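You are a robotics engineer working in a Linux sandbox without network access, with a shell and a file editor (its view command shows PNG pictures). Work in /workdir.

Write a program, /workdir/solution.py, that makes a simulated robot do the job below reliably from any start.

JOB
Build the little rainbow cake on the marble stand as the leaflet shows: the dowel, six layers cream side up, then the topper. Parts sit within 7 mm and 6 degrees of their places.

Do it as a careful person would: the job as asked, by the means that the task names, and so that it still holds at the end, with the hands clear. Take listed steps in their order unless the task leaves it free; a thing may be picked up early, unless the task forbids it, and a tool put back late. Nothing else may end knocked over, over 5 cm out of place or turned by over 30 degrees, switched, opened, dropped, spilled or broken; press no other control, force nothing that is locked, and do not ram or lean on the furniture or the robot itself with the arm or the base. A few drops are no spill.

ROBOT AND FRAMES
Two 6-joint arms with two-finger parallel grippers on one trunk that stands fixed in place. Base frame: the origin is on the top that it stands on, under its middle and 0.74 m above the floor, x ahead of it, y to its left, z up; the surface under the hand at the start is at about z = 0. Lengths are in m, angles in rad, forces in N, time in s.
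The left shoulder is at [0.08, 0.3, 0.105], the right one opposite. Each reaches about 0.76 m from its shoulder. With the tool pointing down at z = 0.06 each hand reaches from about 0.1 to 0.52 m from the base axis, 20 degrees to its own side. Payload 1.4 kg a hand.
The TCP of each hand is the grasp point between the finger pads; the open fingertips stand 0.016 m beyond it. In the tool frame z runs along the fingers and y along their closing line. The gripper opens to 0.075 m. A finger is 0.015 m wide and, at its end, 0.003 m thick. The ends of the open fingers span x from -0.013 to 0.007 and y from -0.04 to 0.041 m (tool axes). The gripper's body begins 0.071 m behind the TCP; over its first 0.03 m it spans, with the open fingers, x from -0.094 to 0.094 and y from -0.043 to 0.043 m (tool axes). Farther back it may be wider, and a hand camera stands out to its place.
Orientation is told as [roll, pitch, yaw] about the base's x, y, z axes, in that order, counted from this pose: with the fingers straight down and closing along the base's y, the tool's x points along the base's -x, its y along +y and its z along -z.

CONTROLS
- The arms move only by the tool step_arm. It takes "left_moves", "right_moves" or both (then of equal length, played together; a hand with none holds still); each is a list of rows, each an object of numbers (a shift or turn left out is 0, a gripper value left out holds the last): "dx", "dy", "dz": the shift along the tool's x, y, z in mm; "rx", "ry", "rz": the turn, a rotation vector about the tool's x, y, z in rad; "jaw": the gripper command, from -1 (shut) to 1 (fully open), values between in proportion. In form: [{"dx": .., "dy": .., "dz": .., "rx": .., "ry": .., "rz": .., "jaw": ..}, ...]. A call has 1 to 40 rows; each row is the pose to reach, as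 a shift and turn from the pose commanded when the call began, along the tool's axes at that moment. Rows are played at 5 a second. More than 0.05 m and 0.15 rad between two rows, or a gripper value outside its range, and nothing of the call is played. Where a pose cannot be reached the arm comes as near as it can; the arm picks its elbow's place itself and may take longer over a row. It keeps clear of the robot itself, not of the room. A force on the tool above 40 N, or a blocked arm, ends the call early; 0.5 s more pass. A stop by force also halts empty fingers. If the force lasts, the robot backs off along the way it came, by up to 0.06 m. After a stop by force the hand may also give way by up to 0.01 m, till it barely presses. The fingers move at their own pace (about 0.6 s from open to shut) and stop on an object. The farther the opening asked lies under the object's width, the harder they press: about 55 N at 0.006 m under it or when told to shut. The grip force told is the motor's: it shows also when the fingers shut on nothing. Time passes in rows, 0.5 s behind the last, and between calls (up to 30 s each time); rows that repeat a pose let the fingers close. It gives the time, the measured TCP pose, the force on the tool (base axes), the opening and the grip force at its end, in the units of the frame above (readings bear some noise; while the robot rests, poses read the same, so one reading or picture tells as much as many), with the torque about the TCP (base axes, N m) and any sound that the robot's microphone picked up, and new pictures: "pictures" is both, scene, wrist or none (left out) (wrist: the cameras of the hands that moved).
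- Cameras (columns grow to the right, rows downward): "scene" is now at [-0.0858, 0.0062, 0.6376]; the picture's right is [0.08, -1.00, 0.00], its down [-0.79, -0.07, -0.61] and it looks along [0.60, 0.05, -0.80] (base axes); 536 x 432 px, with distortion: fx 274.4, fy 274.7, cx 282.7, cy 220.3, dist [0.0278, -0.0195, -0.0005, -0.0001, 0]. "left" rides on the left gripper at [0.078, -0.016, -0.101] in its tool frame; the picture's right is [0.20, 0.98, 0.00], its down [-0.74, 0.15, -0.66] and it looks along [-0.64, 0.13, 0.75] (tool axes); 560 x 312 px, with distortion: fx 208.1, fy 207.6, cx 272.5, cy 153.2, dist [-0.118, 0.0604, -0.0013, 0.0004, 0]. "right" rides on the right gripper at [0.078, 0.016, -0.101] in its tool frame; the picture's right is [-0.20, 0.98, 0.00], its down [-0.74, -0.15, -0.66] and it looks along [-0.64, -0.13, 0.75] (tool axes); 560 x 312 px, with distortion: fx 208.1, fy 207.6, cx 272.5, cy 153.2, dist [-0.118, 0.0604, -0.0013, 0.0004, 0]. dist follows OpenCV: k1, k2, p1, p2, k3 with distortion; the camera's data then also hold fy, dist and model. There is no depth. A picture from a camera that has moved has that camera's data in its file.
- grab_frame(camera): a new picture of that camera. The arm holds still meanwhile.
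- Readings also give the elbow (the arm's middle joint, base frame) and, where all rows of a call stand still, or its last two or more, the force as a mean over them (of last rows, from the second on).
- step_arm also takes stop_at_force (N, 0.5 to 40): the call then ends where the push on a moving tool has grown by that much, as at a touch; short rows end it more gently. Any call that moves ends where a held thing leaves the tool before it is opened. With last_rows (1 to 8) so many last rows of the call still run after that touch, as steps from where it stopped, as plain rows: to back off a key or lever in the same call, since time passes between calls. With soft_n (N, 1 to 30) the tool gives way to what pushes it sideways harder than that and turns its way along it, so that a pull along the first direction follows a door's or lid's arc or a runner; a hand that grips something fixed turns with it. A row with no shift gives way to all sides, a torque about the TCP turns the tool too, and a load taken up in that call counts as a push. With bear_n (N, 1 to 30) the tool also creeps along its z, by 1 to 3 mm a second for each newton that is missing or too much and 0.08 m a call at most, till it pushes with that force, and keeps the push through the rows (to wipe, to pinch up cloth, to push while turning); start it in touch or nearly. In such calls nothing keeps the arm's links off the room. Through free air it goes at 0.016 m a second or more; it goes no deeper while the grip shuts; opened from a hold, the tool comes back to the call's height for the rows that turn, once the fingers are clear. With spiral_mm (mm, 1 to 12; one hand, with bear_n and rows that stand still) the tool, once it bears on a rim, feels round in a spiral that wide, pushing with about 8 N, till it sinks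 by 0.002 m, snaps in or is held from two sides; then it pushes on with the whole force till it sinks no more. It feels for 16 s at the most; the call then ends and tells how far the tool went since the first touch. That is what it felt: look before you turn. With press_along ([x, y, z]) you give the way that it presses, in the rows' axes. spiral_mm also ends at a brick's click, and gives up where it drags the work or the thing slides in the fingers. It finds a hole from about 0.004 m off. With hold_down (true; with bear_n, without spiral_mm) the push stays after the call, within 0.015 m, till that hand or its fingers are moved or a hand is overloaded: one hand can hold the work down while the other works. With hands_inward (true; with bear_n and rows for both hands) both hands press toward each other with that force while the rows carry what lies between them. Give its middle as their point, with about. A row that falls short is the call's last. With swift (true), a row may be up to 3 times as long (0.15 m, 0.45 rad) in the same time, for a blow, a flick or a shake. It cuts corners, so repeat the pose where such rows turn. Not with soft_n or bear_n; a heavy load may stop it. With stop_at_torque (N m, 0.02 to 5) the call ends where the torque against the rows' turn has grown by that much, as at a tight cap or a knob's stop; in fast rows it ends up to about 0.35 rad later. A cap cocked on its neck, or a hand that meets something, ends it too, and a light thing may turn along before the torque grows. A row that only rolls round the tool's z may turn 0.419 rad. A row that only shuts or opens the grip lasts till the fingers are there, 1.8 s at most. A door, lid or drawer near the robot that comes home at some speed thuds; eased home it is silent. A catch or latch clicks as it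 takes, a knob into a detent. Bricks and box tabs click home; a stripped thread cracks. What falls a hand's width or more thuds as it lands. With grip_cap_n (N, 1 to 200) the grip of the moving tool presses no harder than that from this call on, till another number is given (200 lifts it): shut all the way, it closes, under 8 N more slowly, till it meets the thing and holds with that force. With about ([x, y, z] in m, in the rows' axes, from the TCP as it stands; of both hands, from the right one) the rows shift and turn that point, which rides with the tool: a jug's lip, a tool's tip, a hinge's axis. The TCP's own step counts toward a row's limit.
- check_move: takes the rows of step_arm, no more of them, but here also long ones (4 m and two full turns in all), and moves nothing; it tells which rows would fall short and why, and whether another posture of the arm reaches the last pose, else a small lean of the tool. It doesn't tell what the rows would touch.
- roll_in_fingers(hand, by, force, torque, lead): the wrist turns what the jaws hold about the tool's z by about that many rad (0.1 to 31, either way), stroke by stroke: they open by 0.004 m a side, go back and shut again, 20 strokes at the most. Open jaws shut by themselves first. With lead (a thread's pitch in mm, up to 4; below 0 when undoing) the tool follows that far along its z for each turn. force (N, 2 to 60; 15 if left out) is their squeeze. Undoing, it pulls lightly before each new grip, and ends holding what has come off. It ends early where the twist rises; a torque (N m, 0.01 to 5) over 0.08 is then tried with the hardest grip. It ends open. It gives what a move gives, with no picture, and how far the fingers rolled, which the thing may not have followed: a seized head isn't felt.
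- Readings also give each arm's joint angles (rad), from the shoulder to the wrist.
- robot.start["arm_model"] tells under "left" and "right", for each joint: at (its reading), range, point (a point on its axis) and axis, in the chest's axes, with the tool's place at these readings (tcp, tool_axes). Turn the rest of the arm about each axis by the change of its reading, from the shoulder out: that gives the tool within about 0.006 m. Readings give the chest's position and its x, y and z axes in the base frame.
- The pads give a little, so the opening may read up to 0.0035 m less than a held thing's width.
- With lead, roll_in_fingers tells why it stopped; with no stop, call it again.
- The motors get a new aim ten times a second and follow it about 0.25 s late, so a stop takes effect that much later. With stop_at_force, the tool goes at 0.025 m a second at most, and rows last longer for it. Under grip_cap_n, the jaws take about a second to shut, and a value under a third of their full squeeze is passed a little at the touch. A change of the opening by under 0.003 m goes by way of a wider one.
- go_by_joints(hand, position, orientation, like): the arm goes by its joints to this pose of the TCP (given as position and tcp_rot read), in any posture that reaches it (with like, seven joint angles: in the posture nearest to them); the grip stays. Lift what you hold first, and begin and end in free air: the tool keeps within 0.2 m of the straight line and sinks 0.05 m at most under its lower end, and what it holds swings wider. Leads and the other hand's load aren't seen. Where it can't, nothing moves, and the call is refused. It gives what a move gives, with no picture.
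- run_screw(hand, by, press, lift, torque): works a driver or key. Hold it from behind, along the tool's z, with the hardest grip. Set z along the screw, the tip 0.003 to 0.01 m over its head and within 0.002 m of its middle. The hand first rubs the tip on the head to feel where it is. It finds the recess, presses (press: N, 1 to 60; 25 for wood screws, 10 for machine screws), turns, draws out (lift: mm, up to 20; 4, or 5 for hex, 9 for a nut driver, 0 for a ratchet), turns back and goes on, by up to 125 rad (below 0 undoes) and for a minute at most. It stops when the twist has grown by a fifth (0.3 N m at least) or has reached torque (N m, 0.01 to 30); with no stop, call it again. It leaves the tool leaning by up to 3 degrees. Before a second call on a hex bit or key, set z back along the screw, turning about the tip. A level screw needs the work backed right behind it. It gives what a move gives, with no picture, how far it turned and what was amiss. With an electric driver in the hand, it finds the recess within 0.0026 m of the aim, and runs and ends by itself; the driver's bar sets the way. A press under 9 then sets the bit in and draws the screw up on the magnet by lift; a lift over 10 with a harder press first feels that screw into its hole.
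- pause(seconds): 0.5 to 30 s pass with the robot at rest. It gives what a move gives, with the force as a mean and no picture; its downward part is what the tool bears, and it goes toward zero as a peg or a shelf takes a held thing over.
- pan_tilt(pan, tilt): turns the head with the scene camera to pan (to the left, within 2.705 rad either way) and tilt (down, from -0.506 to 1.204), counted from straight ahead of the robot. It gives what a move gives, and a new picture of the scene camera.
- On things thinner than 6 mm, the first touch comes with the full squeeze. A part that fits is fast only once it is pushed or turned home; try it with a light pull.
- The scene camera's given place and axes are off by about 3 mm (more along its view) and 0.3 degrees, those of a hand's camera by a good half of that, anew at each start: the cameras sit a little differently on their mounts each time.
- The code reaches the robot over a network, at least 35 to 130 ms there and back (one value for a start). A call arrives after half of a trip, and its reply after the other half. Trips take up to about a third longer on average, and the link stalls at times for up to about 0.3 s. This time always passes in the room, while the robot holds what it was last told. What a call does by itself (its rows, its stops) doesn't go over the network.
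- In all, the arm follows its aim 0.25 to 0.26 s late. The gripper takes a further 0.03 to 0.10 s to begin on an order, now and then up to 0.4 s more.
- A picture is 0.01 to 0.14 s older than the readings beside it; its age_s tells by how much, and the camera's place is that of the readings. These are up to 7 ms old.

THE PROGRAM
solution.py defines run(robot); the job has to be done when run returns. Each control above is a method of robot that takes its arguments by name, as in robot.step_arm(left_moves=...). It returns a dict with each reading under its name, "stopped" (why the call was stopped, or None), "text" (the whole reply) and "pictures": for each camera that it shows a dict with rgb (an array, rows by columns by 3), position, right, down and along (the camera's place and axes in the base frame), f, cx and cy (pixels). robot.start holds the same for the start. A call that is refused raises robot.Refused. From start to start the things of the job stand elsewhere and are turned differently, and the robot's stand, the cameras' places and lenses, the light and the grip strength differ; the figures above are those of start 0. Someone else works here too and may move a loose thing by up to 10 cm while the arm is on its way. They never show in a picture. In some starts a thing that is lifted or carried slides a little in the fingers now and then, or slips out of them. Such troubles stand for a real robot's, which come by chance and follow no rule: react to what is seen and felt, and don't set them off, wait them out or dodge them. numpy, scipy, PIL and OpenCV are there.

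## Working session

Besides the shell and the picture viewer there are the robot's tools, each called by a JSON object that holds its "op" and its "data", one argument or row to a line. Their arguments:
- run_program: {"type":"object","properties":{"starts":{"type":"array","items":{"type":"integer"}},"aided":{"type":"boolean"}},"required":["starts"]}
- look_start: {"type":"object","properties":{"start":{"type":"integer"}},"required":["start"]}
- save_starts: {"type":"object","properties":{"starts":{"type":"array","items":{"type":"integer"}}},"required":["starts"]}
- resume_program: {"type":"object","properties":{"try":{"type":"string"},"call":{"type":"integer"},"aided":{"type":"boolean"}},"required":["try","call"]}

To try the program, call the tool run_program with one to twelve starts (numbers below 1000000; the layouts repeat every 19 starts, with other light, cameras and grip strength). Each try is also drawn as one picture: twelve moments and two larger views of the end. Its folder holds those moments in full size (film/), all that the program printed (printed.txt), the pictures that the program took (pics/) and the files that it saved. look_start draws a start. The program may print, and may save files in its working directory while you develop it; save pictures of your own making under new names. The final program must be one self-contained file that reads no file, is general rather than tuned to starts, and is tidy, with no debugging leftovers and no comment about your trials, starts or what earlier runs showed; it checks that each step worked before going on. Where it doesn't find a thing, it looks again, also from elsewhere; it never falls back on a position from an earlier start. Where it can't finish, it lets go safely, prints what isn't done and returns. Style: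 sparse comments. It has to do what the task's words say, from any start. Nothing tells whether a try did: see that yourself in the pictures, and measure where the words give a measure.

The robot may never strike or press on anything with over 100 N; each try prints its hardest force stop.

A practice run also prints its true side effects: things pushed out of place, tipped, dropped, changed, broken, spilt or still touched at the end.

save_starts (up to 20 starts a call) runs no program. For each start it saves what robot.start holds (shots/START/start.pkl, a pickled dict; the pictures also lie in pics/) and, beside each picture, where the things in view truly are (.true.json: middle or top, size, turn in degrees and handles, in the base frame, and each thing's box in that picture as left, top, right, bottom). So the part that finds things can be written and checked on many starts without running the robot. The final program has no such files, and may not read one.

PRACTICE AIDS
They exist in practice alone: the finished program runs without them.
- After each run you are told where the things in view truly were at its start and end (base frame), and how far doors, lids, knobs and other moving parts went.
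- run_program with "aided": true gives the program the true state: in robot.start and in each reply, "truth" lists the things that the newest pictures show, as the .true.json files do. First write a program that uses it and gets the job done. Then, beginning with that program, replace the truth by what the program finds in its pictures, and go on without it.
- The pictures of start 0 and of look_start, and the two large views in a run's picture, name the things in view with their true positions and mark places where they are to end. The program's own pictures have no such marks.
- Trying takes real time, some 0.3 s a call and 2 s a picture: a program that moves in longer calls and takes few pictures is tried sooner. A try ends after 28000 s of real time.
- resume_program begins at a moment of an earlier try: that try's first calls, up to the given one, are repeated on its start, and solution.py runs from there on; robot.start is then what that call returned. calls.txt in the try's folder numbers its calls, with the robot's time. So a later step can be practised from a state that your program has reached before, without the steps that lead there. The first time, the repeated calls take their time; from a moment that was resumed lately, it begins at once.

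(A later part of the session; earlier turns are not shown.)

```bash
cd /workdir && cat src/render.py
```

```text
class Balls:
    """Balls of one size, squashed along z."""

    def __init__(self, centres, radius, half_height, paint):
        self.scale = np.array([1 / radius, 1 / radius, 1 / half_height])
        self.centres, self.paint = np.array(centres) * self.scale, paint

    def hits(self, o, d):
        o, d = o * self.scale, d * self.scale
        length = np.sqrt(np.einsum("ij,ij->i", d, d))
        to = self.centres - o
        b = (d / length[:, None]) @ to.T
        gap = b * b - ((to * to).sum(1) - 1)
        i = np.flatnonzero((gap > 0).any(1))
        t = np.where(gap[i] > 0, b[i] - np.sqrt(np.abs(gap[i])), np.inf)
        nearest, t = t.argmin(1), t.min(1) / length[i]
        yield i, t, unit((d[i] * t[:, None] - to[nearest]) * self.scale), self.paint


class Lathe:
    """A profile of (radius, z) points turned about z, run from the bottom outward and up."""

    def __init__(self, profile, paints, frame=np.eye(4), cut=None):
        self.profile, self.paints, self.frame, self.cut = profile, paints, frame, cut

    def hits(self, o, d):
        R = self.frame[:3, :3]
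        o, d = (o - self.frame[:3, 3]) @ R, d @ R
        dd, od, oo = d[:, 0] ** 2 + d[:, 1] ** 2, d[:, :2] @ o[:2], o[:2] @ o[:2]
        near = np.flatnonzero(od * od > dd * (oo - max(r for r, _ in self.profile) ** 2))
        d, dd, od = d[near], dd[near], od[near]
        dz = np.where(np.abs(d[:, 2]) < 1e-9, 1e-9, d[:, 2])
        for (r0, z0), (r1, z1), paint in zip(self.profile, self.profile[1:], self.paints):
            if z0 == z1:
                t = (z0 - o[2]) / dz
                r2 = oo + t * (2 * od + t * dd)
                ok = (r2 >= min(r0, r1) ** 2) & (r2 <= max(r0, r1) ** 2) & (dz * (r1 - r0) > 0)
            else:
                slope = (r1 - r0) / (z1 - z0)
                r = r0 + slope * (o[2] - z0)
                a, b = dd - (slope * dz) ** 2 + 1e-12, od - r * slope * dz
                gap = b * b - a * (oo - r * r)
                t = (-b - np.sign(z1 - z0) * np.sqrt(np.abs(gap))) / a
                z = o[2] + t * dz
                ok = (gap > 0) & (z >= min(z0, z1)) & (z <= max(z0, z1))
            if self.cut is not None:
                ok &= o[1] + t * d[:, 1] > self.cut
            i = np.flatnonzero(ok & (t > 0))
            normal = np.empty((len(i), 3))
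            normal[:, :2] = unit(o[:2] + d[i, :2] * t[i, None] + 1e-12) * (z1 - z0)
            normal[:, 2] = r0 - r1
            yield near[i], t[i], normal / np.hypot(z1 - z0, r1 - r0) @ R.T, paint


class Shape:
    def __init__(self, parts, rings):
        self.parts = parts
        self.hull = np.vstack([ring(r, z, 16) for r, z in rings])

    def cast(self, o, d):
        depth, normal, paint = np.full(len(d), np.inf), np.zeros((len(d), 3)), np.full(len(d), -1)
        for part in self.parts:
            for i, t, n, k in part.hits(o, d):
                front = t < depth[i]
                i = i[front]
                depth[i], normal[i], paint[i] = t[front], n[front], k
        return depth, normal, paint


def blur(image, sigma):
    return cv2.GaussianBlur(image, (0, 0), sigma, borderType=cv2.BORDER_REPLICATE)


def spread(values, known):
    """Fill the unknown pixels from the nearest known ones."""
    known = known.astype(np.float32)[..., None]
    both = np.concatenate([values * known, known], -1).astype(np.float32)
    both = blur(both, 1.2) + 1e-2 * blur(both, 3.0) + 1e-6 * both.mean((0, 1)) + 1e-12
    return both[..., :-1] / both[..., -1:]


class Patch:
    """The part of a picture round a thing, compared with a drawing of its shape."""

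    def __init__(self, view, shape, T, stride, hidden=None):
        self.view, self.shape, self.stride = view, shape, stride
        local = apply(inv(view.T) @ T, shape.hull)
        uv = view.pixels(local)
        self.low = np.maximum(np.floor(uv.min(0) - 7 * stride), 0).astype(int)
        high = np.minimum(uv.max(0) + 8 * stride, [view.w, view.h])
        self.size = w, h = tuple(int(n) for n in (high - self.low) // stride)
        self.usable = min(w, h) > 8 and local[:, 2].min() > 0.01
        if not self.usable:
            return
        window = np.s_[self.low[1]:self.low[1] + h * stride, self.low[0]:self.low[0] + w * stride]
        self.rgb = blur(self.shrink(view.rgb[window]), 0.6)
        hidden = view.robot if hidden is None else hidden | view.robot
        self.free = self.shrink(hidden[window].astype(np.float32)) < 0.3
        n = 3 if w * h < 3000 else 2
        grid = np.stack(np.meshgrid(np.arange(w * n), np.arange(h * n)), -1)
        grid = grid + np.random.default_rng(0).random(grid.shape)
        self.rays = view.rays(grid * stride / n - 0.5 + self.low)

    def shrink(self, image):
        return cv2.resize(image, self.size, interpolation=cv2.INTER_AREA)

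    def compare(self, T):
        """Normal equations for a shift and turn of T, the share of contrast explained, the colours."""
        view, fine = self.view, self.rays.shape[:2]
        C = inv(T) @ view.T
        depth, normal, paint = self.shape.cast(C[:3, 3], self.rays.reshape(-1, 3) @ C[:3, :3].T)
        hit = paint >= 0
        cover = self.shrink(hit.reshape(fine).astype(np.float32))
        alpha = blur(cover, 1.0)
        use = self.free & (blur(cover, 1.4) > 0.03)
        if (use & (cover > 0.5)).sum() < 12:
            return None
        back = spread(self.rgb, self.free & (alpha < 0.02)) * (1 - alpha[..., None])
        light = np.c_[np.ones(len(hit)), normal].astype(np.float32).reshape(fine + (4,))
        paints = np.flatnonzero(np.bincount(paint[hit]))
        masks = [(paint == k).reshape(fine + (1,)) for k in paints]
        basis = np.concatenate([blur(self.shrink(light * m), 1.0) for m in masks], -1)
        A, y = basis[use].astype(float), (self.rgb - back)[use]
        ridge = np.diag(np.tile([1e-2, 0.3, 0.3, 0.3], len(paints)))
        weight = np.ones(len(A))
        for _ in range(2):
            tint = np.linalg.solve((A.T * weight) @ A + ridge, (A.T * weight) @ y)
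            error = np.linalg.norm(y - A @ tint, axis=1)
            weight = 1 / (1 + (error / (3 * np.median(error) + 8)) ** 2)
        drawn = (basis @ tint.astype(np.float32) + back).astype(np.float32)
        gv, gu = (g[use] for g in np.gradient(drawn, axis=(0, 1)))
        far = self.shrink(np.where(hit, depth, 0).reshape(fine).astype(np.float32))
        far = blur(far, 1.4)[use] / blur(cover, 1.4)[use]
        local = unit(self.shrink(self.rays)[use]) * far[:, None]
        lever = apply(view.T, local) - T[:3, 3]
        moves = np.stack([np.broadcast_to(e, lever.shape) for e in np.eye(3)] + [np.cross(e, lever) for e in np.eye(3)])
        flow = (view.pixels(local + 1e-5 * moves @ view.T[:3, :3]) - view.pixels(local)) / (1e-5 * self.stride)
        J = -(flow[..., :1] * gu + flow[..., 1:] * gv)
        J = np.concatenate([J, cv2.Laplacian(drawn, -1)[use][None]])
        J = J - A @ (np.linalg.solve((A.T * weight) @ A + ridge, A.T * weight) @ J)
        miss = y - A @ tint
        noise = 8 * ((weight * error ** 2).sum() / (3 * weight.sum()) + 1)
        Jw = (J * weight[:, None]).reshape(7, -1) / noise
        H, g = Jw @ J.reshape(7, -1).T, Jw @ miss.ravel()
        H[6, 6] += 10
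        H, g = H[:6, :6] - np.outer(H[:6, 6], H[6, :6]) / H[6, 6], g[:6] - H[:6, 6] * g[6] / H[6, 6]
        sv, su = (s[use] for s in np.gradient(self.rgb, axis=(0, 1)))
        match = (su * gu + sv * gv).sum() / np.sqrt((su ** 2 + sv ** 2).sum() * (gu ** 2 + gv ** 2).sum() + 1e-9)
        colours = {}
        for j, k in enumerate(paints):
            share = A[:, 4 * j]
            if share.sum() > 1:
                colours[k] = A[:, 4 * j:4 * j + 4].sum(0) @ tint[4 * j:4 * j + 4] / share.sum()
        self.drawn, self.use = drawn, use
        return H, g, match, colours


class Fit:
    def __init__(self, T, H=None, match=0.0, colours=None):
        self.T, self.H, self.match, self.colours = T, H, match, colours or {}
        self.p, self.axis = T[:3, 3], T[:3, 2]


def fit(views, shape, T, strides=(2, 1), loose=(0.02, 0.3), hidden=None, rounds=7):
    """Move a shape till its drawing matches the pictures; loose says how far it may shift and turn."""
    first, result = T, Fit(T)
    prior = np.diag(np.r_[np.ones(3) / loose[0], np.ones(3) / loose[1]] ** 2)
    for stride in strides:
        patches = [Patch(v, shape, T, stride, hidden(v) if hidden else None) for v in views]
        for _ in range(rounds):
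            terms = [t for t in (p.compare(T) for p in patches if p.usable) if t]
            if not terms:
                break
            H, g = sum(t[0] for t in terms), sum(t[1] for t in terms)
            gone = np.r_[T[:3, 3] - first[:3, 3], rotvec(T[:3, :3] @ first[:3, :3].T)]
            step = np.linalg.solve(H + prior, g - prior @ gone)
            before = views[0].project(apply(T, shape.hull))
            after = views[0].project(apply(pose(rot(step[3:]) @ T[:3, :3], T[:3, 3] + step[:3]), shape.hull))
            moved = np.abs(after - before).max() / stride
            step *= min(1.0, 3.0 / (moved + 1e-9))
            T = pose(rot(step[3:]) @ T[:3, :3], T[:3, 3] + step[:3])
            result = Fit(T, H, np.mean([t[2] for t in terms]), terms[0][3])
            result.patches = patches
            if moved < (0.08 if stride == strides[-1] else 0.2):
                break
    return result


def seek(view, shape, T, reach, loose, hidden=None):
    """Slide a shape across the line of sight by up to reach (sideways, upward), then fit it from the best places."""
    ray = T[:3, 3] - view.T[:3, 3]
    side = unit(np.cross(ray, UP))
    step = 3.0 * norm(ray) / view.f[0]
    offsets = grid(*(np.arange(-(r // step), r // step + 1) * step for r in reach)).T @ [side, UP]
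    starts = [shifted(T, d) for d in offsets]
    patches = [Patch(view, shape, S, 2, hidden) for S in starts]
    scores = [(patch.usable and patch.compare(S) or [-1] * 3)[2] for patch, S in zip(patches, starts)]
    fits = [fit([view], shape, starts[i], (1,), loose, lambda _: hidden) for i in np.argsort(scores)[-2:]]
    return max(fits, key=lambda found: found.match)
```

```bash
cd /workdir && cat src/find.py
```

```text
ORDER = ["purple", "blue", "green", "yellow", "orange", "red"]
# Logarithms of a sponge's colour over that of its cream, less their mean.
TINTS = {"purple": (0.03, -0.36, 0.33), "blue": (-0.40, -0.08, 0.48), "green": (-0.22, 0.38, -0.16),
         "yellow": (0.38, 0.27, -0.65), "orange": (0.58, 0.05, -0.63), "red": (0.63, -0.27, -0.36),
         "pink": (0.14, -0.16, 0.02), "brown": (0.24, 0.0, -0.24)}

BOARD = 0.008
LAYER_R, LAYER_H, SPONGE_H, HOLE_R, BEADS, BEAD_RING = 0.028, 0.016, 0.0125, 0.0056, 15, 0.0225
STAND_R, STAND_TOP, SOCKET = 0.075, 0.042, 0.023
DOWEL_R, DOWEL_L, BORE_R = 0.005, 0.119, 0.0027
REST_TOP, REST_DOWEL_TOP = 0.038, 0.133
LEAFLET_W, LEAFLET_H, LEAFLET_SLOPE = 0.42, 0.265, 0.5

SPONGE = Lathe([(HOLE_R, 0), (LAYER_R, 0), (LAYER_R, SPONGE_H), (HOLE_R, SPONGE_H), (HOLE_R, 0), (0, 0)],
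               [0, 0, 0, 2, 3])
CREAM_BAND = Lathe([(0.027, SPONGE_H), (0.026, 0.0147), (BEAD_RING, 0.0157), (0.019, 0.0147), (0.018, SPONGE_H)],
                   [1] * 4)
LAYER_HULL = [(LAYER_R, 0), (LAYER_R, LAYER_H)]
PLAIN_LAYER = Shape([SPONGE, CREAM_BAND], LAYER_HULL)
LAYER = Shape([SPONGE, Balls(ring(BEAD_RING, 0.0128, BEADS), 0.0051, 0.0035, 1)], LAYER_HULL)


def sample(view, points, image=None):
    uv = view.project(points).astype(np.float32)
    flat = uv.reshape(len(uv), -1, 2)
    image = view.rgb if image is None else image
    values = cv2.remap(image, flat[..., 0], flat[..., 1], cv2.INTER_LINEAR, borderMode=cv2.BORDER_REPLICATE)
    return values.reshape(uv.shape[:-1] + image.shape[2:])


def saturation(rgb):
    return (rgb.max(-1) - rgb.min(-1)) / (rgb.max(-1) + 10)


class Plan:
    """A picture laid out flat on a level plane over the table."""
    CELL = 0.0025

    def __init__(self, view, z):
        x, y = np.meshgrid(np.arange(0, 0.74, self.CELL), np.arange(-0.62, 0.66, self.CELL), indexing="ij")
        self.points = np.stack([x, y, np.full_like(x, z)], -1)
        self.rgb = blur(sample(view, self.points), 0.8)
        self.seen = view.inside(view.project(self.points)) & (sample(view, self.points, view.robot * 1.0) < 0.5)

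    def at(self, image, offsets):
        return np.stack([np.roll(image, -np.round(o[:2] / self.CELL).astype(int), (0, 1)) for o in np.array(offsets)])

    def peaks(self, score, floor):
        i, j = np.nonzero((score == ndimage.maximum_filter(score, 15)) & (score > floor) & self.seen)
        return [(self.points[i[k], j[k]], score[i[k], j[k]]) for k in np.argsort(-score[i, j])]


def layer_spots(view):
    plan = Plan(view, BOARD + SPONGE_H)
    pale, sat = np.log(plan.rgb.min(-1) + 20), saturation(plan.rgb)
    outer, inner = ring(0.0215, 0, 12), ring(0.011, 0, 12)
    step = np.minimum(plan.at(pale, outer) - plan.at(pale, inner), 2 * (plan.at(sat, inner) - plan.at(sat, outer)))
    return [p - SPONGE_H * UP for p, _ in plan.peaks(blur(np.sort(step, 0)[1:5].mean(0), 1), 0.06)[:16]]


def colour_name(colours):
    if 0 not in colours or 1 not in colours or saturation(colours[1]) > 0.42:
        return None
    tint = np.log(np.maximum(colours[0], 4) / np.maximum(colours[1], 4))
    dark, tint = tint.max() < -0.65, tint - tint.mean()
    name = max(TINTS, key=lambda n: unit(TINTS[n]) @ tint)
    strength = np.linalg.norm(tint)
    if name in ("orange", "brown"):
        name = "brown" if dark else "orange"
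    if unit(TINTS[name]) @ tint > 0.95 * strength and strength > 0.55 * np.linalg.norm(TINTS[name]):
        return name


def fit_layer(view, T, loose=(0.03, 0.2)):
    radius = LAYER_R * view.f[0] / np.linalg.norm(T[:3, 3] - view.T[:3, 3])
    found = fit([view], PLAIN_LAYER, T, (3, 2) if radius > 30 else (2, 1) if radius > 18 else (1,), loose)
    if found.match > 0.5:
        beads = sample(view, apply(found.T, ring(0.0215, 0.015, 120))).min(-1)
        turn = -np.angle(np.fft.rfft(beads)[BEADS]) / BEADS
        found = fit([view], LAYER, found.T @ pose(rot(turn * UP)), (1,), loose)
    found.name = colour_name(found.colours)
    return found


def ground(view, p):
    """Height of what lies under a place, and how sure that is: the bare wood or the grey board."""
    wood = woodiness(sample(view, [p[0], p[1], 0] + ring(0.042, BOARD, 24))).mean()
    return (0.0, 0.0007) if wood > 0.88 else (BOARD, 0.0007) if wood < 0.12 else (0.006, 0.003)


def find_layers(view, loose=(0.03, 0.2)):
    layers = {}
    for p in layer_spots(view):
        lower = view.at_height(view.project(p), ground(view, p)[0])
        found = fit_layer(view, pose(p=lower), loose)
        if found.name and found.match > max(0.75, layers[found.name].match if found.name in layers else 0):
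            layers[found.name] = found
    return layers


def find_stand(view):
    """The middle of the stand's top: a round edge with a dark hole in it."""
    plan = Plan(view, STAND_TOP)
    grey = np.log(plan.rgb.mean(-1) + 10)
    warm = np.log((plan.rgb[..., 0] + 10) / (plan.rgb[..., 2] + 10))
    inner, outer = ring(STAND_R - 0.004, 0, 36), ring(STAND_R + 0.004, 0, 36)
    edge = plan.at(grey, inner) - plan.at(grey, outer) + np.abs(plan.at(warm, inner) - plan.at(warm, outer))
    hole = plan.at(grey, ring(0.011, 0, 8)).min(0) - grey
    found = plan.peaks(np.clip(edge, -0.1, 0.25).mean(0) + 0.4 * np.clip(hole, 0, 0.3), 0.14)
    return found[0] if found else None


def woodiness(rgb):
    red, green, blue = np.moveaxis(np.log(rgb + 10), -1, 0)
    return np.clip((red - blue - 0.22) / 0.15, 0, 1) * (np.abs(green - 0.55 * red - 0.45 * blue) < 0.12)


def find_dowel(view):
    """Where a thin pale upright line rises from a wooden block."""
    plan = Plan(view, REST_TOP)
    pale = blur(np.log(view.rgb.min(-1) + 10), 0.6)
    side = unit(np.cross(plan.points - view.T[:3, 3], UP)) * 0.011
    ridges = []
    for height in np.linspace(0.008, REST_DOWEL_TOP - REST_TOP - 0.008, 9):
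        middle, left, right = (sample(view, plan.points + height * UP + k * side, pale) for k in (0, 1, -1))
        ridges.append(np.clip(middle - np.maximum(left, right), -0.1, 0.3))
    wood = woodiness(plan.rgb)
    block = plan.at(wood, ring(0.018, 0, 12)).mean(0)
    found = plan.peaks(np.mean(ridges, 0) * np.minimum(block / 0.7, 1), 0.1)
    return found[0] if found else None


def find_rest(view, hole):
    """Pose of the wooden block round the dowel's hole."""
    def outline(grown):
        x, y = 0.06 + grown, 0.025 + grown
        corners = [(x, y, 0), (-x, y, 0), (-x, -y, 0), (x, -y, 0)]
        return np.vstack([np.linspace(corners[i - 1], corners[i], n)[1:-1] for i, n in enumerate((6, 12, 6, 12))])

    def contrast(T):
        inner, outer = (sample(view, apply(T, outline(grown))) for grown in (-0.005, 0.005))
        own = np.median(inner, 0)
        return np.mean(np.minimum(np.linalg.norm(outer - own, axis=1), 30) - np.linalg.norm(inner - own, axis=1))

    return max((pose(rot(a * UP), hole + d) @ pose(p=(0.03, 0, 0)) for a in np.radians(np.arange(0, 360, 4))
                for d in np.vstack([np.zeros(3), ring(0.005, 0, 4)])), key=contrast)


def find_leaflet(view):
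    """The middle of the leaflet's lower edge: paper behind it, wood before and beside it."""
    plan = Plan(view, 0.002)
    wood = woodiness(plan.rgb)
    half = LEAFLET_W / 2
    edge = [((0, y), (-0.008, 0)) for y in np.linspace(-half, half, 15)]
    lean = LEAFLET_SLOPE * np.array([1.0, 0, 0]) + UP
    score = np.mean([np.diff(plan.at(wood, [np.subtract(p, n), np.add(p, n)]), axis=0)[0] for p, n in edge], 0)
    picture = woodiness(blur(view.rgb, 0.8))
    for height in (0.01, 0.03, 0.05):
        for y in (-half, half):
            out, within = (sample(view, plan.points + height * lean + [0, y * k, 0], picture) for k in (1.04, 0.96))
            score = score + (out - within) / 6
    face = [height * lean + [0, y, 0] for height in (0.06, 0.14, 0.24) for y in np.linspace(-half, half, 5) * 0.9]
    score = score - 2 * np.mean([sample(view, plan.points + p, picture) for p in face], 0)
    score = score - (plan.points[..., 0] < 0.33)
    found = plan.peaks(blur(score.astype(np.float32), 1), 0.5)
    return found[0] if found else None


def leaflet_corners(foot, grown=0.0):
    top = LEAFLET_H * (LEAFLET_SLOPE * np.array([1.0, 0, 0]) + UP)
    return np.array([foot + k * top + [0, y * (LEAFLET_W / 2 + grown), 0] for k in (0, 1) for y in (-1, 1)])


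def masked(view, points):
    mask = np.zeros((view.h, view.w), np.uint8)
    corners = np.clip(view.project(points), -3000, 3000).round().astype(np.int32)
    return cv2.fillConvexPoly(mask, cv2.convexHull(corners), 1) > 0


STAND_HOLE = Shape([Lathe([(0.0062, 0), (0.0045, 0), (0, 0)], [0, 1])], [(0.0062, 0)])
DOWEL = Shape([Lathe([(0, 0), (DOWEL_R, 0), (DOWEL_R, DOWEL_L), (0, DOWEL_L)], [0] * 3)],
              [(DOWEL_R, z) for z in np.linspace(0, DOWEL_L, 5)])


def dark_spot(view, p, radius, reach):
    """The place near p, at its height, that is darkest against a ring round it."""
    steps = np.arange(-reach, reach, 0.0005)
    places = p + np.stack(np.meshgrid(steps, steps, 0), -1).reshape(-1, 1, 3)
    pale = np.log(view.rgb.min(-1) + 10)
    rim = np.sort(sample(view, places + ring(1.45 * radius, 0, 12), pale), 1)[:, :8].mean(1)
    depth = rim - np.log(sample(view, places + ring(0.4 * radius, 0, 6)).max(-1) + 10).mean(1)
    depth[~view.inside(view.project(places[:, 0]), 4) | (sample(view, places[:, 0], view.robot * 1.0) > 0.5)] = -1
    return places[depth.argmax(), 0], depth.max()


def trace_dowel(view, T, start, reach, tilt, hidden=False):
    """Move the dowel across the line of sight onto a pale, even stripe between two edges."""
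    heights, cell = np.arange(start + 0.003, DOWEL_L - 0.002, 0.001), DOWEL_R / 10
    middle = apply(T, heights.mean() * UP)
    side = unit(np.cross(T[:3, 2], middle - view.T[:3, 3]))
    half = int((reach + 0.06 * tilt) / cell) + 16
    points = apply(T, along(UP, heights))[:, None] + along(side, np.arange(-half, half + 1) * cell)
    strip = sample(view, points)
    free = (sample(view, points, (view.robot | hidden) * 1.0) < 0.5) & view.inside(view.project(points))
    edge, rough = (norm(ndimage.gaussian_filter(np.log(strip + 10), (1.5, 1, 0), order)) for order in ((0, 1, 0), (1, 0, 0)))
    edge, rough = (edge / (edge + 0.025) - 0.3) * free, rough / (rough + 0.05)
    unlike = ndimage.uniform_filter1d((rough + 4 * np.maximum(saturation(strip) - 0.2, 0)) * free, 13, axis=1)
    score = np.roll(edge, 10, 1) + np.roll(edge, -10, 1) - unlike
    offset = slope = 0.0
    for span, step, lean in ((reach, cell, np.arange(-tilt, tilt + 0.005, 0.01)), (cell, cell / 5, np.linspace(-0.008, 0.008, 9))):
        offsets, slopes = grid(offset + np.arange(-span, span + step / 2, step), slope + lean)
        columns = half + (offsets[:, None] + slopes[:, None] * (heights - heights.mean())) / cell
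        scores = ndimage.map_coordinates(score, np.broadcast_arrays(np.arange(len(heights)), columns), order=2).sum(1)
        scores /= max(free.mean(1).sum(), 5)
        best = (scores - 0.05 * (offsets / reach) ** 2 - 0.05 * (slopes / tilt) ** 2).argmax()
        offset, slope = offsets[best], slopes[best]
    R = swing(T[:3, 2], T[:3, 2] + slope * side) @ T[:3, :3]
    return Fit(pose(R, middle + offset * side - heights.mean() * R[:, 2]), match=scores[best])


def slide_to_foot(view, T, level):
    """Move a standing dowel along the line of sight till it meets the wood at that level."""
    foot = apply(T, (level - T[2, 3]) * UP)
    near = unit((view.T[:3, 3] - foot) * [1, 1, 0]) * (DOWEL_R + 0.0012)
    points = foot + near + along(UP, np.arange(-0.016, 0.016, 0.0005))
    step = ndimage.gaussian_filter1d(saturation(sample(view, points)), 3, order=1)
    if step.min() > -0.012 or not view.inside(view.project(points)).all():
        return T
    return shifted(T, view.at_height(view.project(points[step.argmin()]), level) - near - foot)


def slide_to_bore(view, T, reach):
    """Move the dowel along its length till its upper end lies on the dark bore."""
    shifts = along(T[:3, 2], np.arange(-reach, reach, 0.00025))
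    tops = apply(T, DOWEL_L * UP) + shifts
    side = unit(np.cross(T[:3, 2], tops[0] - view.T[:3, 3])) * 0.0038
    bore, *rim = (np.log(sample(view, tops + d).mean(-1) + 10) for d in (0, side, -side, -0.003 * UP))
    depth = np.mean(rim, 0) / 2 + np.min(rim, 0) / 2 - bore
    log('bore', round(depth.max(), 2), mm(shifts[depth.argmax(), 2]))
    return shifted(T, shifts[depth.argmax()]) if depth.max() > 0.1 else T
```

```bash
cd /workdir && cat src/topper.py src/arm.py
```

```text
PIN_L, CLOUD_R, ARCH_Z, ARCH_R, ARCH_T, TOPPER_H = 0.0225, 0.0245, 0.0395, 0.0218, 0.0056, 0.061
TOPPER_MIDDLE = 0.036 * UP
BANDS = np.linspace(0.0043, ARCH_R, 7)
ARCH = Lathe([*((r, -ARCH_T / 2) for r in BANDS), *((r, ARCH_T / 2) for r in BANDS[::-1]), (BANDS[0], -ARCH_T / 2)],
             [3, 4, 5, 6, 7, 8, 8, 8, 7, 6, 5, 4, 3, 3], pose(turn(AHEAD, np.pi / 2), ARCH_Z * UP), -0.012)
CLOUD = Lathe([(0, PIN_L), (0.0235, PIN_L), (CLOUD_R, 0.0265), (0.0234, 0.0303), (0.021, 0.033), (0.0146, 0.0384), (0, 0.0404)],
              [1, 0, 0, 0, 0, 0])
TOPPER = Shape([ARCH, CLOUD, Lathe([(0, 0), (0.0017, 0.003), (0.0017, PIN_L)], [2, 2])],
               [(0.0003, 0), (0.024, PIN_L), (CLOUD_R, 0.03)])
TOPPER.hull = np.vstack([TOPPER.hull] + [apply(ARCH.frame, ring(ARCH_R, side * ARCH_T / 2, 20)[:11]) for side in (1, -1)])
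ON_PIN, ON_ARCH = np.radians(44), np.radians(124)


def tipped(toward, tilt, spin):
    return turn(UP, toward) @ turn(LEFT, tilt) @ turn(UP, spin)


def circle(n, whole=2 * np.pi):
    return np.arange(n) * whole / n


RESTING = np.vstack([tipped(*grid([0], [0], circle(12, np.pi))), tipped(*grid(circle(10), [ON_PIN / 2], circle(6, np.pi))),
                     tipped(*grid(circle(18), [ON_PIN], circle(6, np.pi))), tipped(*grid(circle(24), [ON_ARCH], [np.pi / 2]))])


def edge_tensor(image, faint):
    """Strength and doubled direction of the edges, the strength levelled off above faint."""
    gv, gu = np.gradient(image, axis=(0, 1))
    uu, vv, uv = (blur((a * b).sum(-1), 0.5) for a, b in ((gu, gu), (gv, gv), (gu, gv)))
    return np.stack([uu + vv, uu - vv, 2 * uv]) / (uu + vv + faint ** 2)


def hues(rgb):
    """How plain, how red and how green or blue each pixel is."""
    red, green, blue = np.moveaxis(np.log(rgb + 10), -1, 0)
    return np.clip([(0.36 - saturation(rgb)) / 0.14, (red - 1.4 * green + 0.4 * blue - 0.2) / 0.35,
                    (np.maximum(green, blue) - red - 0.08) / 0.2], 0, 1)


def guess_topper(view, middle, reach, hidden, turns=RESTING):
    """Poses near a place, best first, whose outline and colours agree with the picture."""
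    cell, half = 0.002, 19
    ray = middle - view.T[:3, 3]
    side = unit(np.cross(ray, UP))
    steps = np.arange(-half - reach // cell, half + reach // cell + 1) * cell
    plane = middle + along(side, steps) + along(np.cross(unit(ray), side), steps)[:, None]
    pixel = norm(ray) / view.f[0] / cell
    rgb = sample(view, plane, blur(view.rgb, max(0.5 / pixel, 0.3)))
    free = (sample(view, plane, (view.robot | hidden) * 1.0) < 0.5) & view.inside(view.project(plane))
    shown = (np.vstack([hues(rgb), edge_tensor(np.log(rgb + 25), 0.06)[1:], [free]]) * free).astype(np.float32)
    inner = np.abs(steps) < (half + 0.5) * cell
    rays = unit(plane[inner][:, inner] - view.T[:3, 3])
    guesses = []
    for R in turns:
        paint = TOPPER.cast(TOPPER_MIDDLE - ray @ R, rays.reshape(-1, 3) @ R)[2].reshape(rays.shape[:2])
        kinds = np.stack([np.isin(paint, k) for k in ((0, 1), (8,), (3, 4, 5), (6, 7))], -1)
        kinds = blur(kinds.astype(np.float32), max(0.7 * pixel, 0.6))
        cloud, red, cool, warm = np.moveaxis(kinds, -1, 0)
        _, *edges = 0.8 * edge_tensor(kinds, 0.2)
        plain = 0.5 * (cloud - red - warm)
        drawn = [plain, 2 * red - cloud, 2 * cool - cloud, 2 * edges[0], 2 * edges[1],
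                 -0.8 * np.maximum(plain, 0) - 0.7 * (red ** 2 + cool ** 2) - edges[0] ** 2 - edges[1] ** 2]
        score = sum(cv2.matchTemplate(a, b.astype(np.float32), cv2.TM_CCORR) for a, b in zip(shown, drawn))
        i, j = np.unravel_index(score.argmax(), score.shape)
        guesses.append(Fit(pose(R, plane[i + half, j + half] - R @ TOPPER_MIDDLE), match=score[i, j]))
    return sorted(guesses, key=lambda guess: -guess.match)


def find_cloth(view, hidden):
    """Points of the widest cluster of red stripes."""
    plan = Plan(view, 0.02)
    red = (hues(plan.rgb)[1] > 0.4) & plan.seen & (sample(view, plan.points, hidden * 1.0) < 0.5)
    labels = ndimage.label(ndimage.distance_transform_edt(~red) * plan.CELL < 0.022)[0] * red
    sizes = np.bincount(labels[red], minlength=1)
    return plan.points[labels == sizes.argmax()] if sizes.max() * plan.CELL ** 2 > 0.0015 else None


def topper_spots(view, hidden):
    """Small things on the table with edges all round, most likely first."""
    free = ~(view.robot | hidden)
    whole, a, b = (blur(x * free, 4) for x in edge_tensor(np.log(blur(view.rgb, 0.7) + 25), 0.08))
    plan = Plan(view, 0.03)
    roundness = sample(view, plan.points, whole - 0.8 * np.hypot(a, b) + blur(hues(view.rgb)[1] * free, 4))
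    lone = roundness - plan.at(roundness, ring(0.06, 0, 16)).mean(0)
    return [p for p, _ in plan.peaks(lone * (plan.points[..., 0] > 0.1), 0.03)[:8]]


def find_topper(view, hidden):
    spots = sorted(topper_spots(view, hidden), key=lambda p: -guess_topper(view, p, 0.024, hidden, RESTING[::5])[0].match)
    guesses = [guess_topper(view, p, 0.024, hidden)[0] for p in spots[:2]]
    log('topper guesses', [(mm(g.p), round(g.match)) for g in guesses])
    best = max(guesses, key=lambda guess: guess.match, default=None)
    if best is not None and best.match > 70:
        middle = apply(best.T, TOPPER_MIDDLE)
        height = middle[2] - apply(best.T, TOPPER.hull)[:, 2].min() + ground(view, middle)[0]
        return shifted(best.T, view.at_height(view.project(middle), height) - middle)


# One finger's outline in the tool's axes, y counted from its pad.
TIP_BACK, TIP_PAD, TIP_OUT = (-0.0065, 0, 0.016), (0.0063, 0, 0.016), (0.0063, 0.0027, 0.016)
WAIST, SHOULDER, BACK = (0.0068, 0.0071, -0.0114), (0.0069, 0.0232, -0.05), (-0.0463, 0, -0.04)
ROOT_PAD, ROOT_OUT, ROOT_BACK = (0.007, 0, -0.071), (0.007, 0.025, -0.071), (-0.068, 0, -0.071)
WIDE, NARROW, PALM = 0.075, 0.004, -0.066
# The command's lead at which each joint breaks free; the signs keep the tool's own swing small.
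STICTION = np.array([0.012, 0.024, -0.027, 0.026, 0.022, 0.016])
WEIGHTS = np.array([0, 0, 11, 7, 2.5, 4, 8])
LEVERS = (np.triu(np.tile(WEIGHTS, (7, 1))) - np.diag(np.cumsum(WEIGHTS[::-1])[::-1]))[:6]
ERROR_MEAN = np.r_[np.zeros(18), [-0.004, -0.001, -0.001, -0.004, -0.004, -0.005], np.zeros(6)]
ERROR_SPREAD = np.repeat([0.05, 0.05, 0.02, 0.02, 0.008, 0.008, 0.002, 0.002, 0.001, 0.004], 3)


def on_finger(points, opening, side):
    return (np.array(points) + [0, opening / 2, 0]) * [1, side, 1]


def hand_points(opening):
    """Points on the hand's surface, in the tool's axes."""
    edges = [(TIP_BACK, ROOT_BACK), (TIP_PAD, ROOT_PAD), (TIP_OUT, WAIST), (WAIST, SHOULDER), (SHOULDER, ROOT_OUT),
             ((-0.0065, 0.0027, 0.016), (-0.075, 0.022, -0.071)), (ROOT_OUT, (-0.075, 0.022, -0.071))]
    finger = np.vstack([np.linspace(a, b, 1 + int(norm(np.subtract(a, b)) / 0.016), False) for a, b in edges])
    body = grid(np.linspace(-0.094, 0.007, 5), np.linspace(-0.045, 0.045, 4), (-0.07, -0.1)).T
    wrist = np.vstack([ring(0.04, z, 8) - [0.044, 0, 0] for z in (-0.13, -0.165, -0.2)])
    camera = np.vstack([grid((0.07, 0.097), (-0.03, 0, 0.03), (-0.09, -0.125)).T, grid((0.03, 0.05), [0], [-0.105]).T])
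    return np.vstack([on_finger(finger, opening, 1), on_finger(finger, opening, -1), body, wrist, camera])


class Arm:
    """One arm. Joint angles are as read; tool() and solve() add the errors that the pictures have shown."""

    def __init__(self, side, start):
        chest = pose(np.array(start["chest axes"]).T, start["chest position"])
        self.side, self.chain = side, Chain(start["arm_model"][side], chest)
        self.errors, self.aim, self.load = ERROR_MEAN.copy(), None, np.zeros((0, 3))
        self.read(start)
        self.lens = View(start["pictures"][side])
        self.told_mount = self.mount = inv(self.chain.fk(self.q)) @ self.lens.told
        self.droop = np.array([0, 0.0025, 0.0025, 0, 0, 0])

    def read(self, reply):
        axes = Rotation.from_euler("xyz", reply[self.side + "_tcp_rot"]).as_matrix() @ TOOL_DOWN
        self.q = self.chain.ik(pose(axes, reply[self.side + "_position"]))
        self.opening = reply[self.side + "_opening"]
        self.lag = np.zeros(6) if self.aim is None else np.clip((self.aim - self.q) / np.abs(0.6 * STICTION), -1, 1)

    def terms(self, q, lag=0.0):
        """How zero offset, gain, sag and backlash add to the joint angles."""
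        T, points, axes = self.chain.frames(q)
        masses = np.concatenate([points, apply(T, [-0.035, 0, -0.09])[..., None, :]], -2)
        torque = (np.cross(UP, LEVERS @ masses) * axes).sum(-1)
        return np.stack(np.broadcast_arrays(1.0, q - self.chain.at, torque, lag), -2)

    def slack(self, terms):
        return (terms * self.errors[:24].reshape(4, 6)).sum(-2)

    def twist(self):
        return pose(rot(self.errors[27:]), self.errors[24:27])

    def tool(self, q=None):
        q, lag = (self.q, self.lag) if q is None else (q, 0.0)
        return self.chain.fk(q + self.slack(self.terms(q, lag))) @ self.twist()

    def solve(self, T, margin=0.07):
        """Joint angles for a pose or a stack of them; NaN where they are out of reach."""
        q = true = self.chain.ik(T @ inv(self.twist()))
        for _ in range(3):
            q = true - self.slack(self.terms(q))
        return np.where(self.leeway(q).min(-1, keepdims=True) > margin, q, np.nan)

    def leeway(self, q):
        return np.minimum(q - np.maximum(self.chain.low, [-1.6, -1.3, 0.3, -2, 0.25, -3]),
                          np.minimum(self.chain.high, [2.0, 2, 2.8, 2, 2.9, 3]) - q)

    def strain(self, q):
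        tight = np.maximum(1 - self.leeway(q) / [0.3, 0.3, 0.6, 0.3, 0.3, 0.3], 0)
        return (tight ** 2).sum(-1) + 0.6 * (q[..., 4] - np.pi / 2) ** 2 + 0.2 * q[..., 5] ** 2

    def body(self, q, opening=None):
        """Points on the hand, its load and the links, in the base frame."""
        joints = self.chain.frames(q)[1]
        spine = np.concatenate([np.linspace(joints[..., i, :], joints[..., i + 1, :], 5, axis=-2) for i in (1, 2)], -2)
        links = (spine[..., None, :] + 0.04 * np.vstack([np.eye(3), -np.eye(3)])).reshape(q.shape[:-1] + (60, 3))
        hand = np.vstack([hand_points(self.opening if opening is None else opening), self.load])
        return np.concatenate([apply(self.tool(q), hand), links], -2)

    def own_mask(self, opening):
        mask = np.zeros((self.lens.h, self.lens.w), np.uint8)
        pieces = [[TIP_BACK, TIP_PAD, TIP_OUT, WAIST, ROOT_PAD, ROOT_BACK], [WAIST, SHOULDER, ROOT_OUT, ROOT_PAD, BACK]]
        pieces = [on_finger(p, opening, side) for p in pieces for side in (1, -1)]
        for piece in pieces + [grid((0.007, -0.07), (-0.05, 0.05), (PALM, -0.1)).T]:
            corners = self.lens.pixels(apply(inv(self.mount), piece)).round().astype(np.int32)
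            cv2.fillConvexPoly(mask, cv2.convexHull(corners), 1)
        return cv2.dilate(mask, np.ones((5, 5))) > 0

    def view(self, picture):
        view = View(picture)
        self.q = self.chain.ik(view.told @ inv(self.told_mount))
        view.arm, view.q, view.lag, view.opening = self, self.q, self.lag, self.opening
        view.T = self.tool() @ self.mount
        view.robot |= self.own_mask(self.opening)
        return view

    def find_mount(self, views):
        """Shift the camera on its mount till the fingers' edges lie where the pictures show them."""
        edges = [(BACK, TIP_BACK, 6), (TIP_PAD, TIP_OUT, 2), (TIP_OUT, WAIST, 3), (WAIST, SHOULDER, 5)]
        points, ahead = [], []
        for side in (1, -1):
            for a, b, n in edges:
                a, b = on_finger([a, b], views[0].opening, side)
                points.extend(np.linspace(a, b, n + 2)[1:-1])
                ahead.extend([unit(b - a) * side * 1e-4] * n)

        def drawn(shift, offset=0):
            return self.lens.pixels(apply(inv(shifted(self.told_mount, shift * 1e-3)), np.add(points, offset)))

        shift = np.zeros(3)
        for reach in (9, 4):
            uv = drawn(shift)
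            normal = unit(drawn(shift, ahead) - uv)[:, ::-1] * [1, -1]
            steps = np.arange(-reach, reach, 0.25)
            u, v = np.moveaxis(uv[:, None] + steps[:, None] * normal[:, None], -1, 0).astype(np.float32)
            profile = np.mean([cv2.remap(view.rgb.max(-1), u, v, cv2.INTER_LINEAR) for view in views], 0)
            seen = uv + steps[ndimage.gaussian_filter1d(profile, 3, order=1).argmax(1), None] * normal
            shift = least_squares(lambda s: np.r_[((drawn(s) - seen) * normal).sum(1) / 0.4, s / 1.5], shift,
                                  loss="soft_l1").x
        self.mount = shifted(self.told_mount, shift * 1e-3)


class Calibration:
    """Fits both arms' errors and the places of landmarks to all that the hand cameras have seen."""

    def __init__(self, arms):
        self.arms, self.sightings = arms, []
        self.mean, self.spread = np.tile(ERROR_MEAN, 2), np.tile(ERROR_SPREAD, 2)
        self.x = self.mean.copy()

    def landmark(self, p, spread):
        self.mean, self.spread, self.x = np.r_[self.mean, p], np.r_[self.spread, spread], np.r_[self.x, p]
        return slice(len(self.x) - 3, len(self.x))

    def add(self, view, marks):
        """marks: (landmark, place as the view shows it, whether its size told its distance)."""
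        if marks:
            marks = [(mark, apply(inv(view.T), p), ranged) for mark, p, ranged in marks]
            self.sightings.append((view.arm, view.q, view.arm.terms(view.q, view.lag), marks))

    def solve(self, tolerances=(20, 8, 4, 4)):
        for tolerance in tolerances:
            H = np.diag(self.spread ** -2)
            g = H @ (self.mean - self.x)
            for arm, q, terms, marks in self.sightings:
                T, joints = arm.chain.jacobian(q + arm.slack(terms))
                camera, first = T @ arm.twist() @ arm.mount, 30 * self.arms.index(arm)
                effects = np.c_[np.tile(joints, 4) * terms.ravel(), np.kron(np.eye(2), T[:3, :3])]
                J, miss, play = np.zeros((3 * len(marks), len(self.x))), [], []
                for rows, (mark, local, ranged) in zip(np.split(J, len(marks)), marks):
                    far, ray = norm(local), unit(camera[:3, :3] @ local)
                    depth = np.outer(ray, ray)
                    W = (np.eye(3) - depth) / (0.002 * far) + ranged * depth / (0.025 * far ** 2 + 0.005 * far)
                    p = apply(camera, local if ranged else unit(local) * norm(self.x[mark] - camera[:3, 3]))
                    W /= np.sqrt(1 + (norm(W @ (self.x[mark] - p)) / tolerance) ** 2)
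                    moved = W @ np.c_[np.eye(3), np.cross(p - T[:3, 3], np.eye(3))]
                    rows[:, first:first + 30], rows[:, mark] = moved @ effects, -W
                    miss.extend(W @ (self.x[mark] - p))
                    play.extend(moved @ joints * 0.0015)
                weighted = J.T @ np.linalg.inv(np.eye(len(J)) + np.dot(play, np.transpose(play)))
                H, g = H + weighted @ J, g + weighted @ miss
            self.x = self.x + np.linalg.solve(H, g)
            self.arms[0].errors, self.arms[1].errors = self.x[:30], self.x[30:60]


class Trouble(Exception):
    """A step did not work."""


class Rig:
    """Plays joint paths through step_arm and keeps track of what was commanded."""

    def __init__(self, robot):
        self.robot = robot
        self.arms = [Arm(side, robot.start) for side in ("left", "right")]

    def other(self, arm):
        return self.arms[1 - self.arms.index(arm)]

    def take(self, reply):
        for arm in self.arms:
            arm.read(reply)
        return reply

    def anchor(self, arm, q):
        """Command an absolute pose, so that the rows that follow have a known origin."""
        arm.aim = np.clip(q, arm.chain.low + 0.01, arm.chain.high - 0.01)
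        T = arm.chain.fk(arm.aim)
        angles = Rotation.from_matrix(T[:3, :3] @ TOOL_DOWN).as_euler("xyz")
        self.take(self.robot.go_by_joints(hand=arm.side, position=T[:3, 3].tolist(), orientation=angles.tolist(),
                                          like=np.insert(arm.aim, 2, 0).tolist()))

    def play(self, paths, opening=None):
        if any(np.isnan(path).any() for path in paths.values()):
            raise Trouble("a move is out of reach")
        count = max(len(path) for path in paths.values())
        for first in range(0, count, 40):
            moves = {}
            for arm, path in paths.items():
                path = np.take(path, np.arange(first, min(first + 40, count)), 0, mode="clip")
                steps, arm.aim = inv(arm.chain.fk(arm.aim)) @ arm.chain.fk(path), path[-1]
                jaw = {} if opening is None else {"jaw": float(np.clip(2 * opening / WIDE - 1, -1, 1))}
                moves[arm.side + "_moves"] = [dict(zip(("dx", "dy", "dz", "rx", "ry", "rz"), row), **jaw)
                                              for row in np.c_[steps[:, :3, 3] * 1000, rotvec(steps[:, :3, :3])].tolist()]
            reply = self.take(self.robot.step_arm(**moves))
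            if reply["stopped"] or "out of reach" in reply["text"]:
                for arm in paths:
                    self.anchor(arm, arm.q)
                raise Trouble(reply["stopped"] or "a move fell short")

    def move(self, arm, *paths, opening=None):
        self.play({arm: np.vstack(paths)}, opening)

    def settle(self, arm, *paths, opening=None):
        """Follow the paths, then let a dying swing leave the joints at their end despite friction."""
        rows = np.vstack(paths)
        aim = rows[-1] - arm.droop
        self.move(arm, rows[:-1], shaken([aim] * 18, 1.25, 0.45), aim, opening=opening)
        arm.droop += 0.25 * np.clip(arm.q - rows[-1], -0.003, 0.003)

    def grip(self, arm, opening):
        self.move(arm, [arm.aim] * 2, opening=opening)

    def look(self, arm):
        return arm.view(self.robot.grab_frame(camera=arm.side)["pictures"][arm.side])


def spaced(arm, corners, step=0.035, angle=0.11):
    """Joint rows through these corners, no farther apart than a row may be."""
    rows = []
    for a, b in zip(corners, corners[1:]):
        poses = arm.chain.fk(np.linspace(a, b, 9))
        moves = inv(poses[:-1]) @ poses[1:]
        most = max(norm(moves[:, :3, 3]).max() / step, norm(rotvec(moves[:, :3, :3])).max() / angle)
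        rows.extend(np.linspace(a, b, int(np.ceil(8 * most - 0.02)) + 1)[1:])
    return np.array(rows[:-1] + [corners[-1]])


def line(arm, start, goal, step=0.008):
    """Joint rows that carry the tool straight from one pose to another."""
    shift, twist = goal[:3, 3] - start[:3, 3], rotvec(goal[:3, :3] @ start[:3, :3].T)
    parts = np.linspace(0, 1, 2 + int(max(norm(shift) / step, norm(twist) / 0.03)))[1:]
    return arm.solve(pose(turn(twist, parts) @ start[:3, :3], start[:3, 3] + along(shift, parts)), 0.035)


def shaken(rows, first=1.0, last=1.0):
    """The same rows with a swing laid over them that keeps the joints from sticking."""
    sides = (-1) ** (np.arange(len(rows)) // 2)
    return np.vstack([rows + along(STICTION, np.linspace(first, last, len(rows)) * sides), rows[-1]])
```

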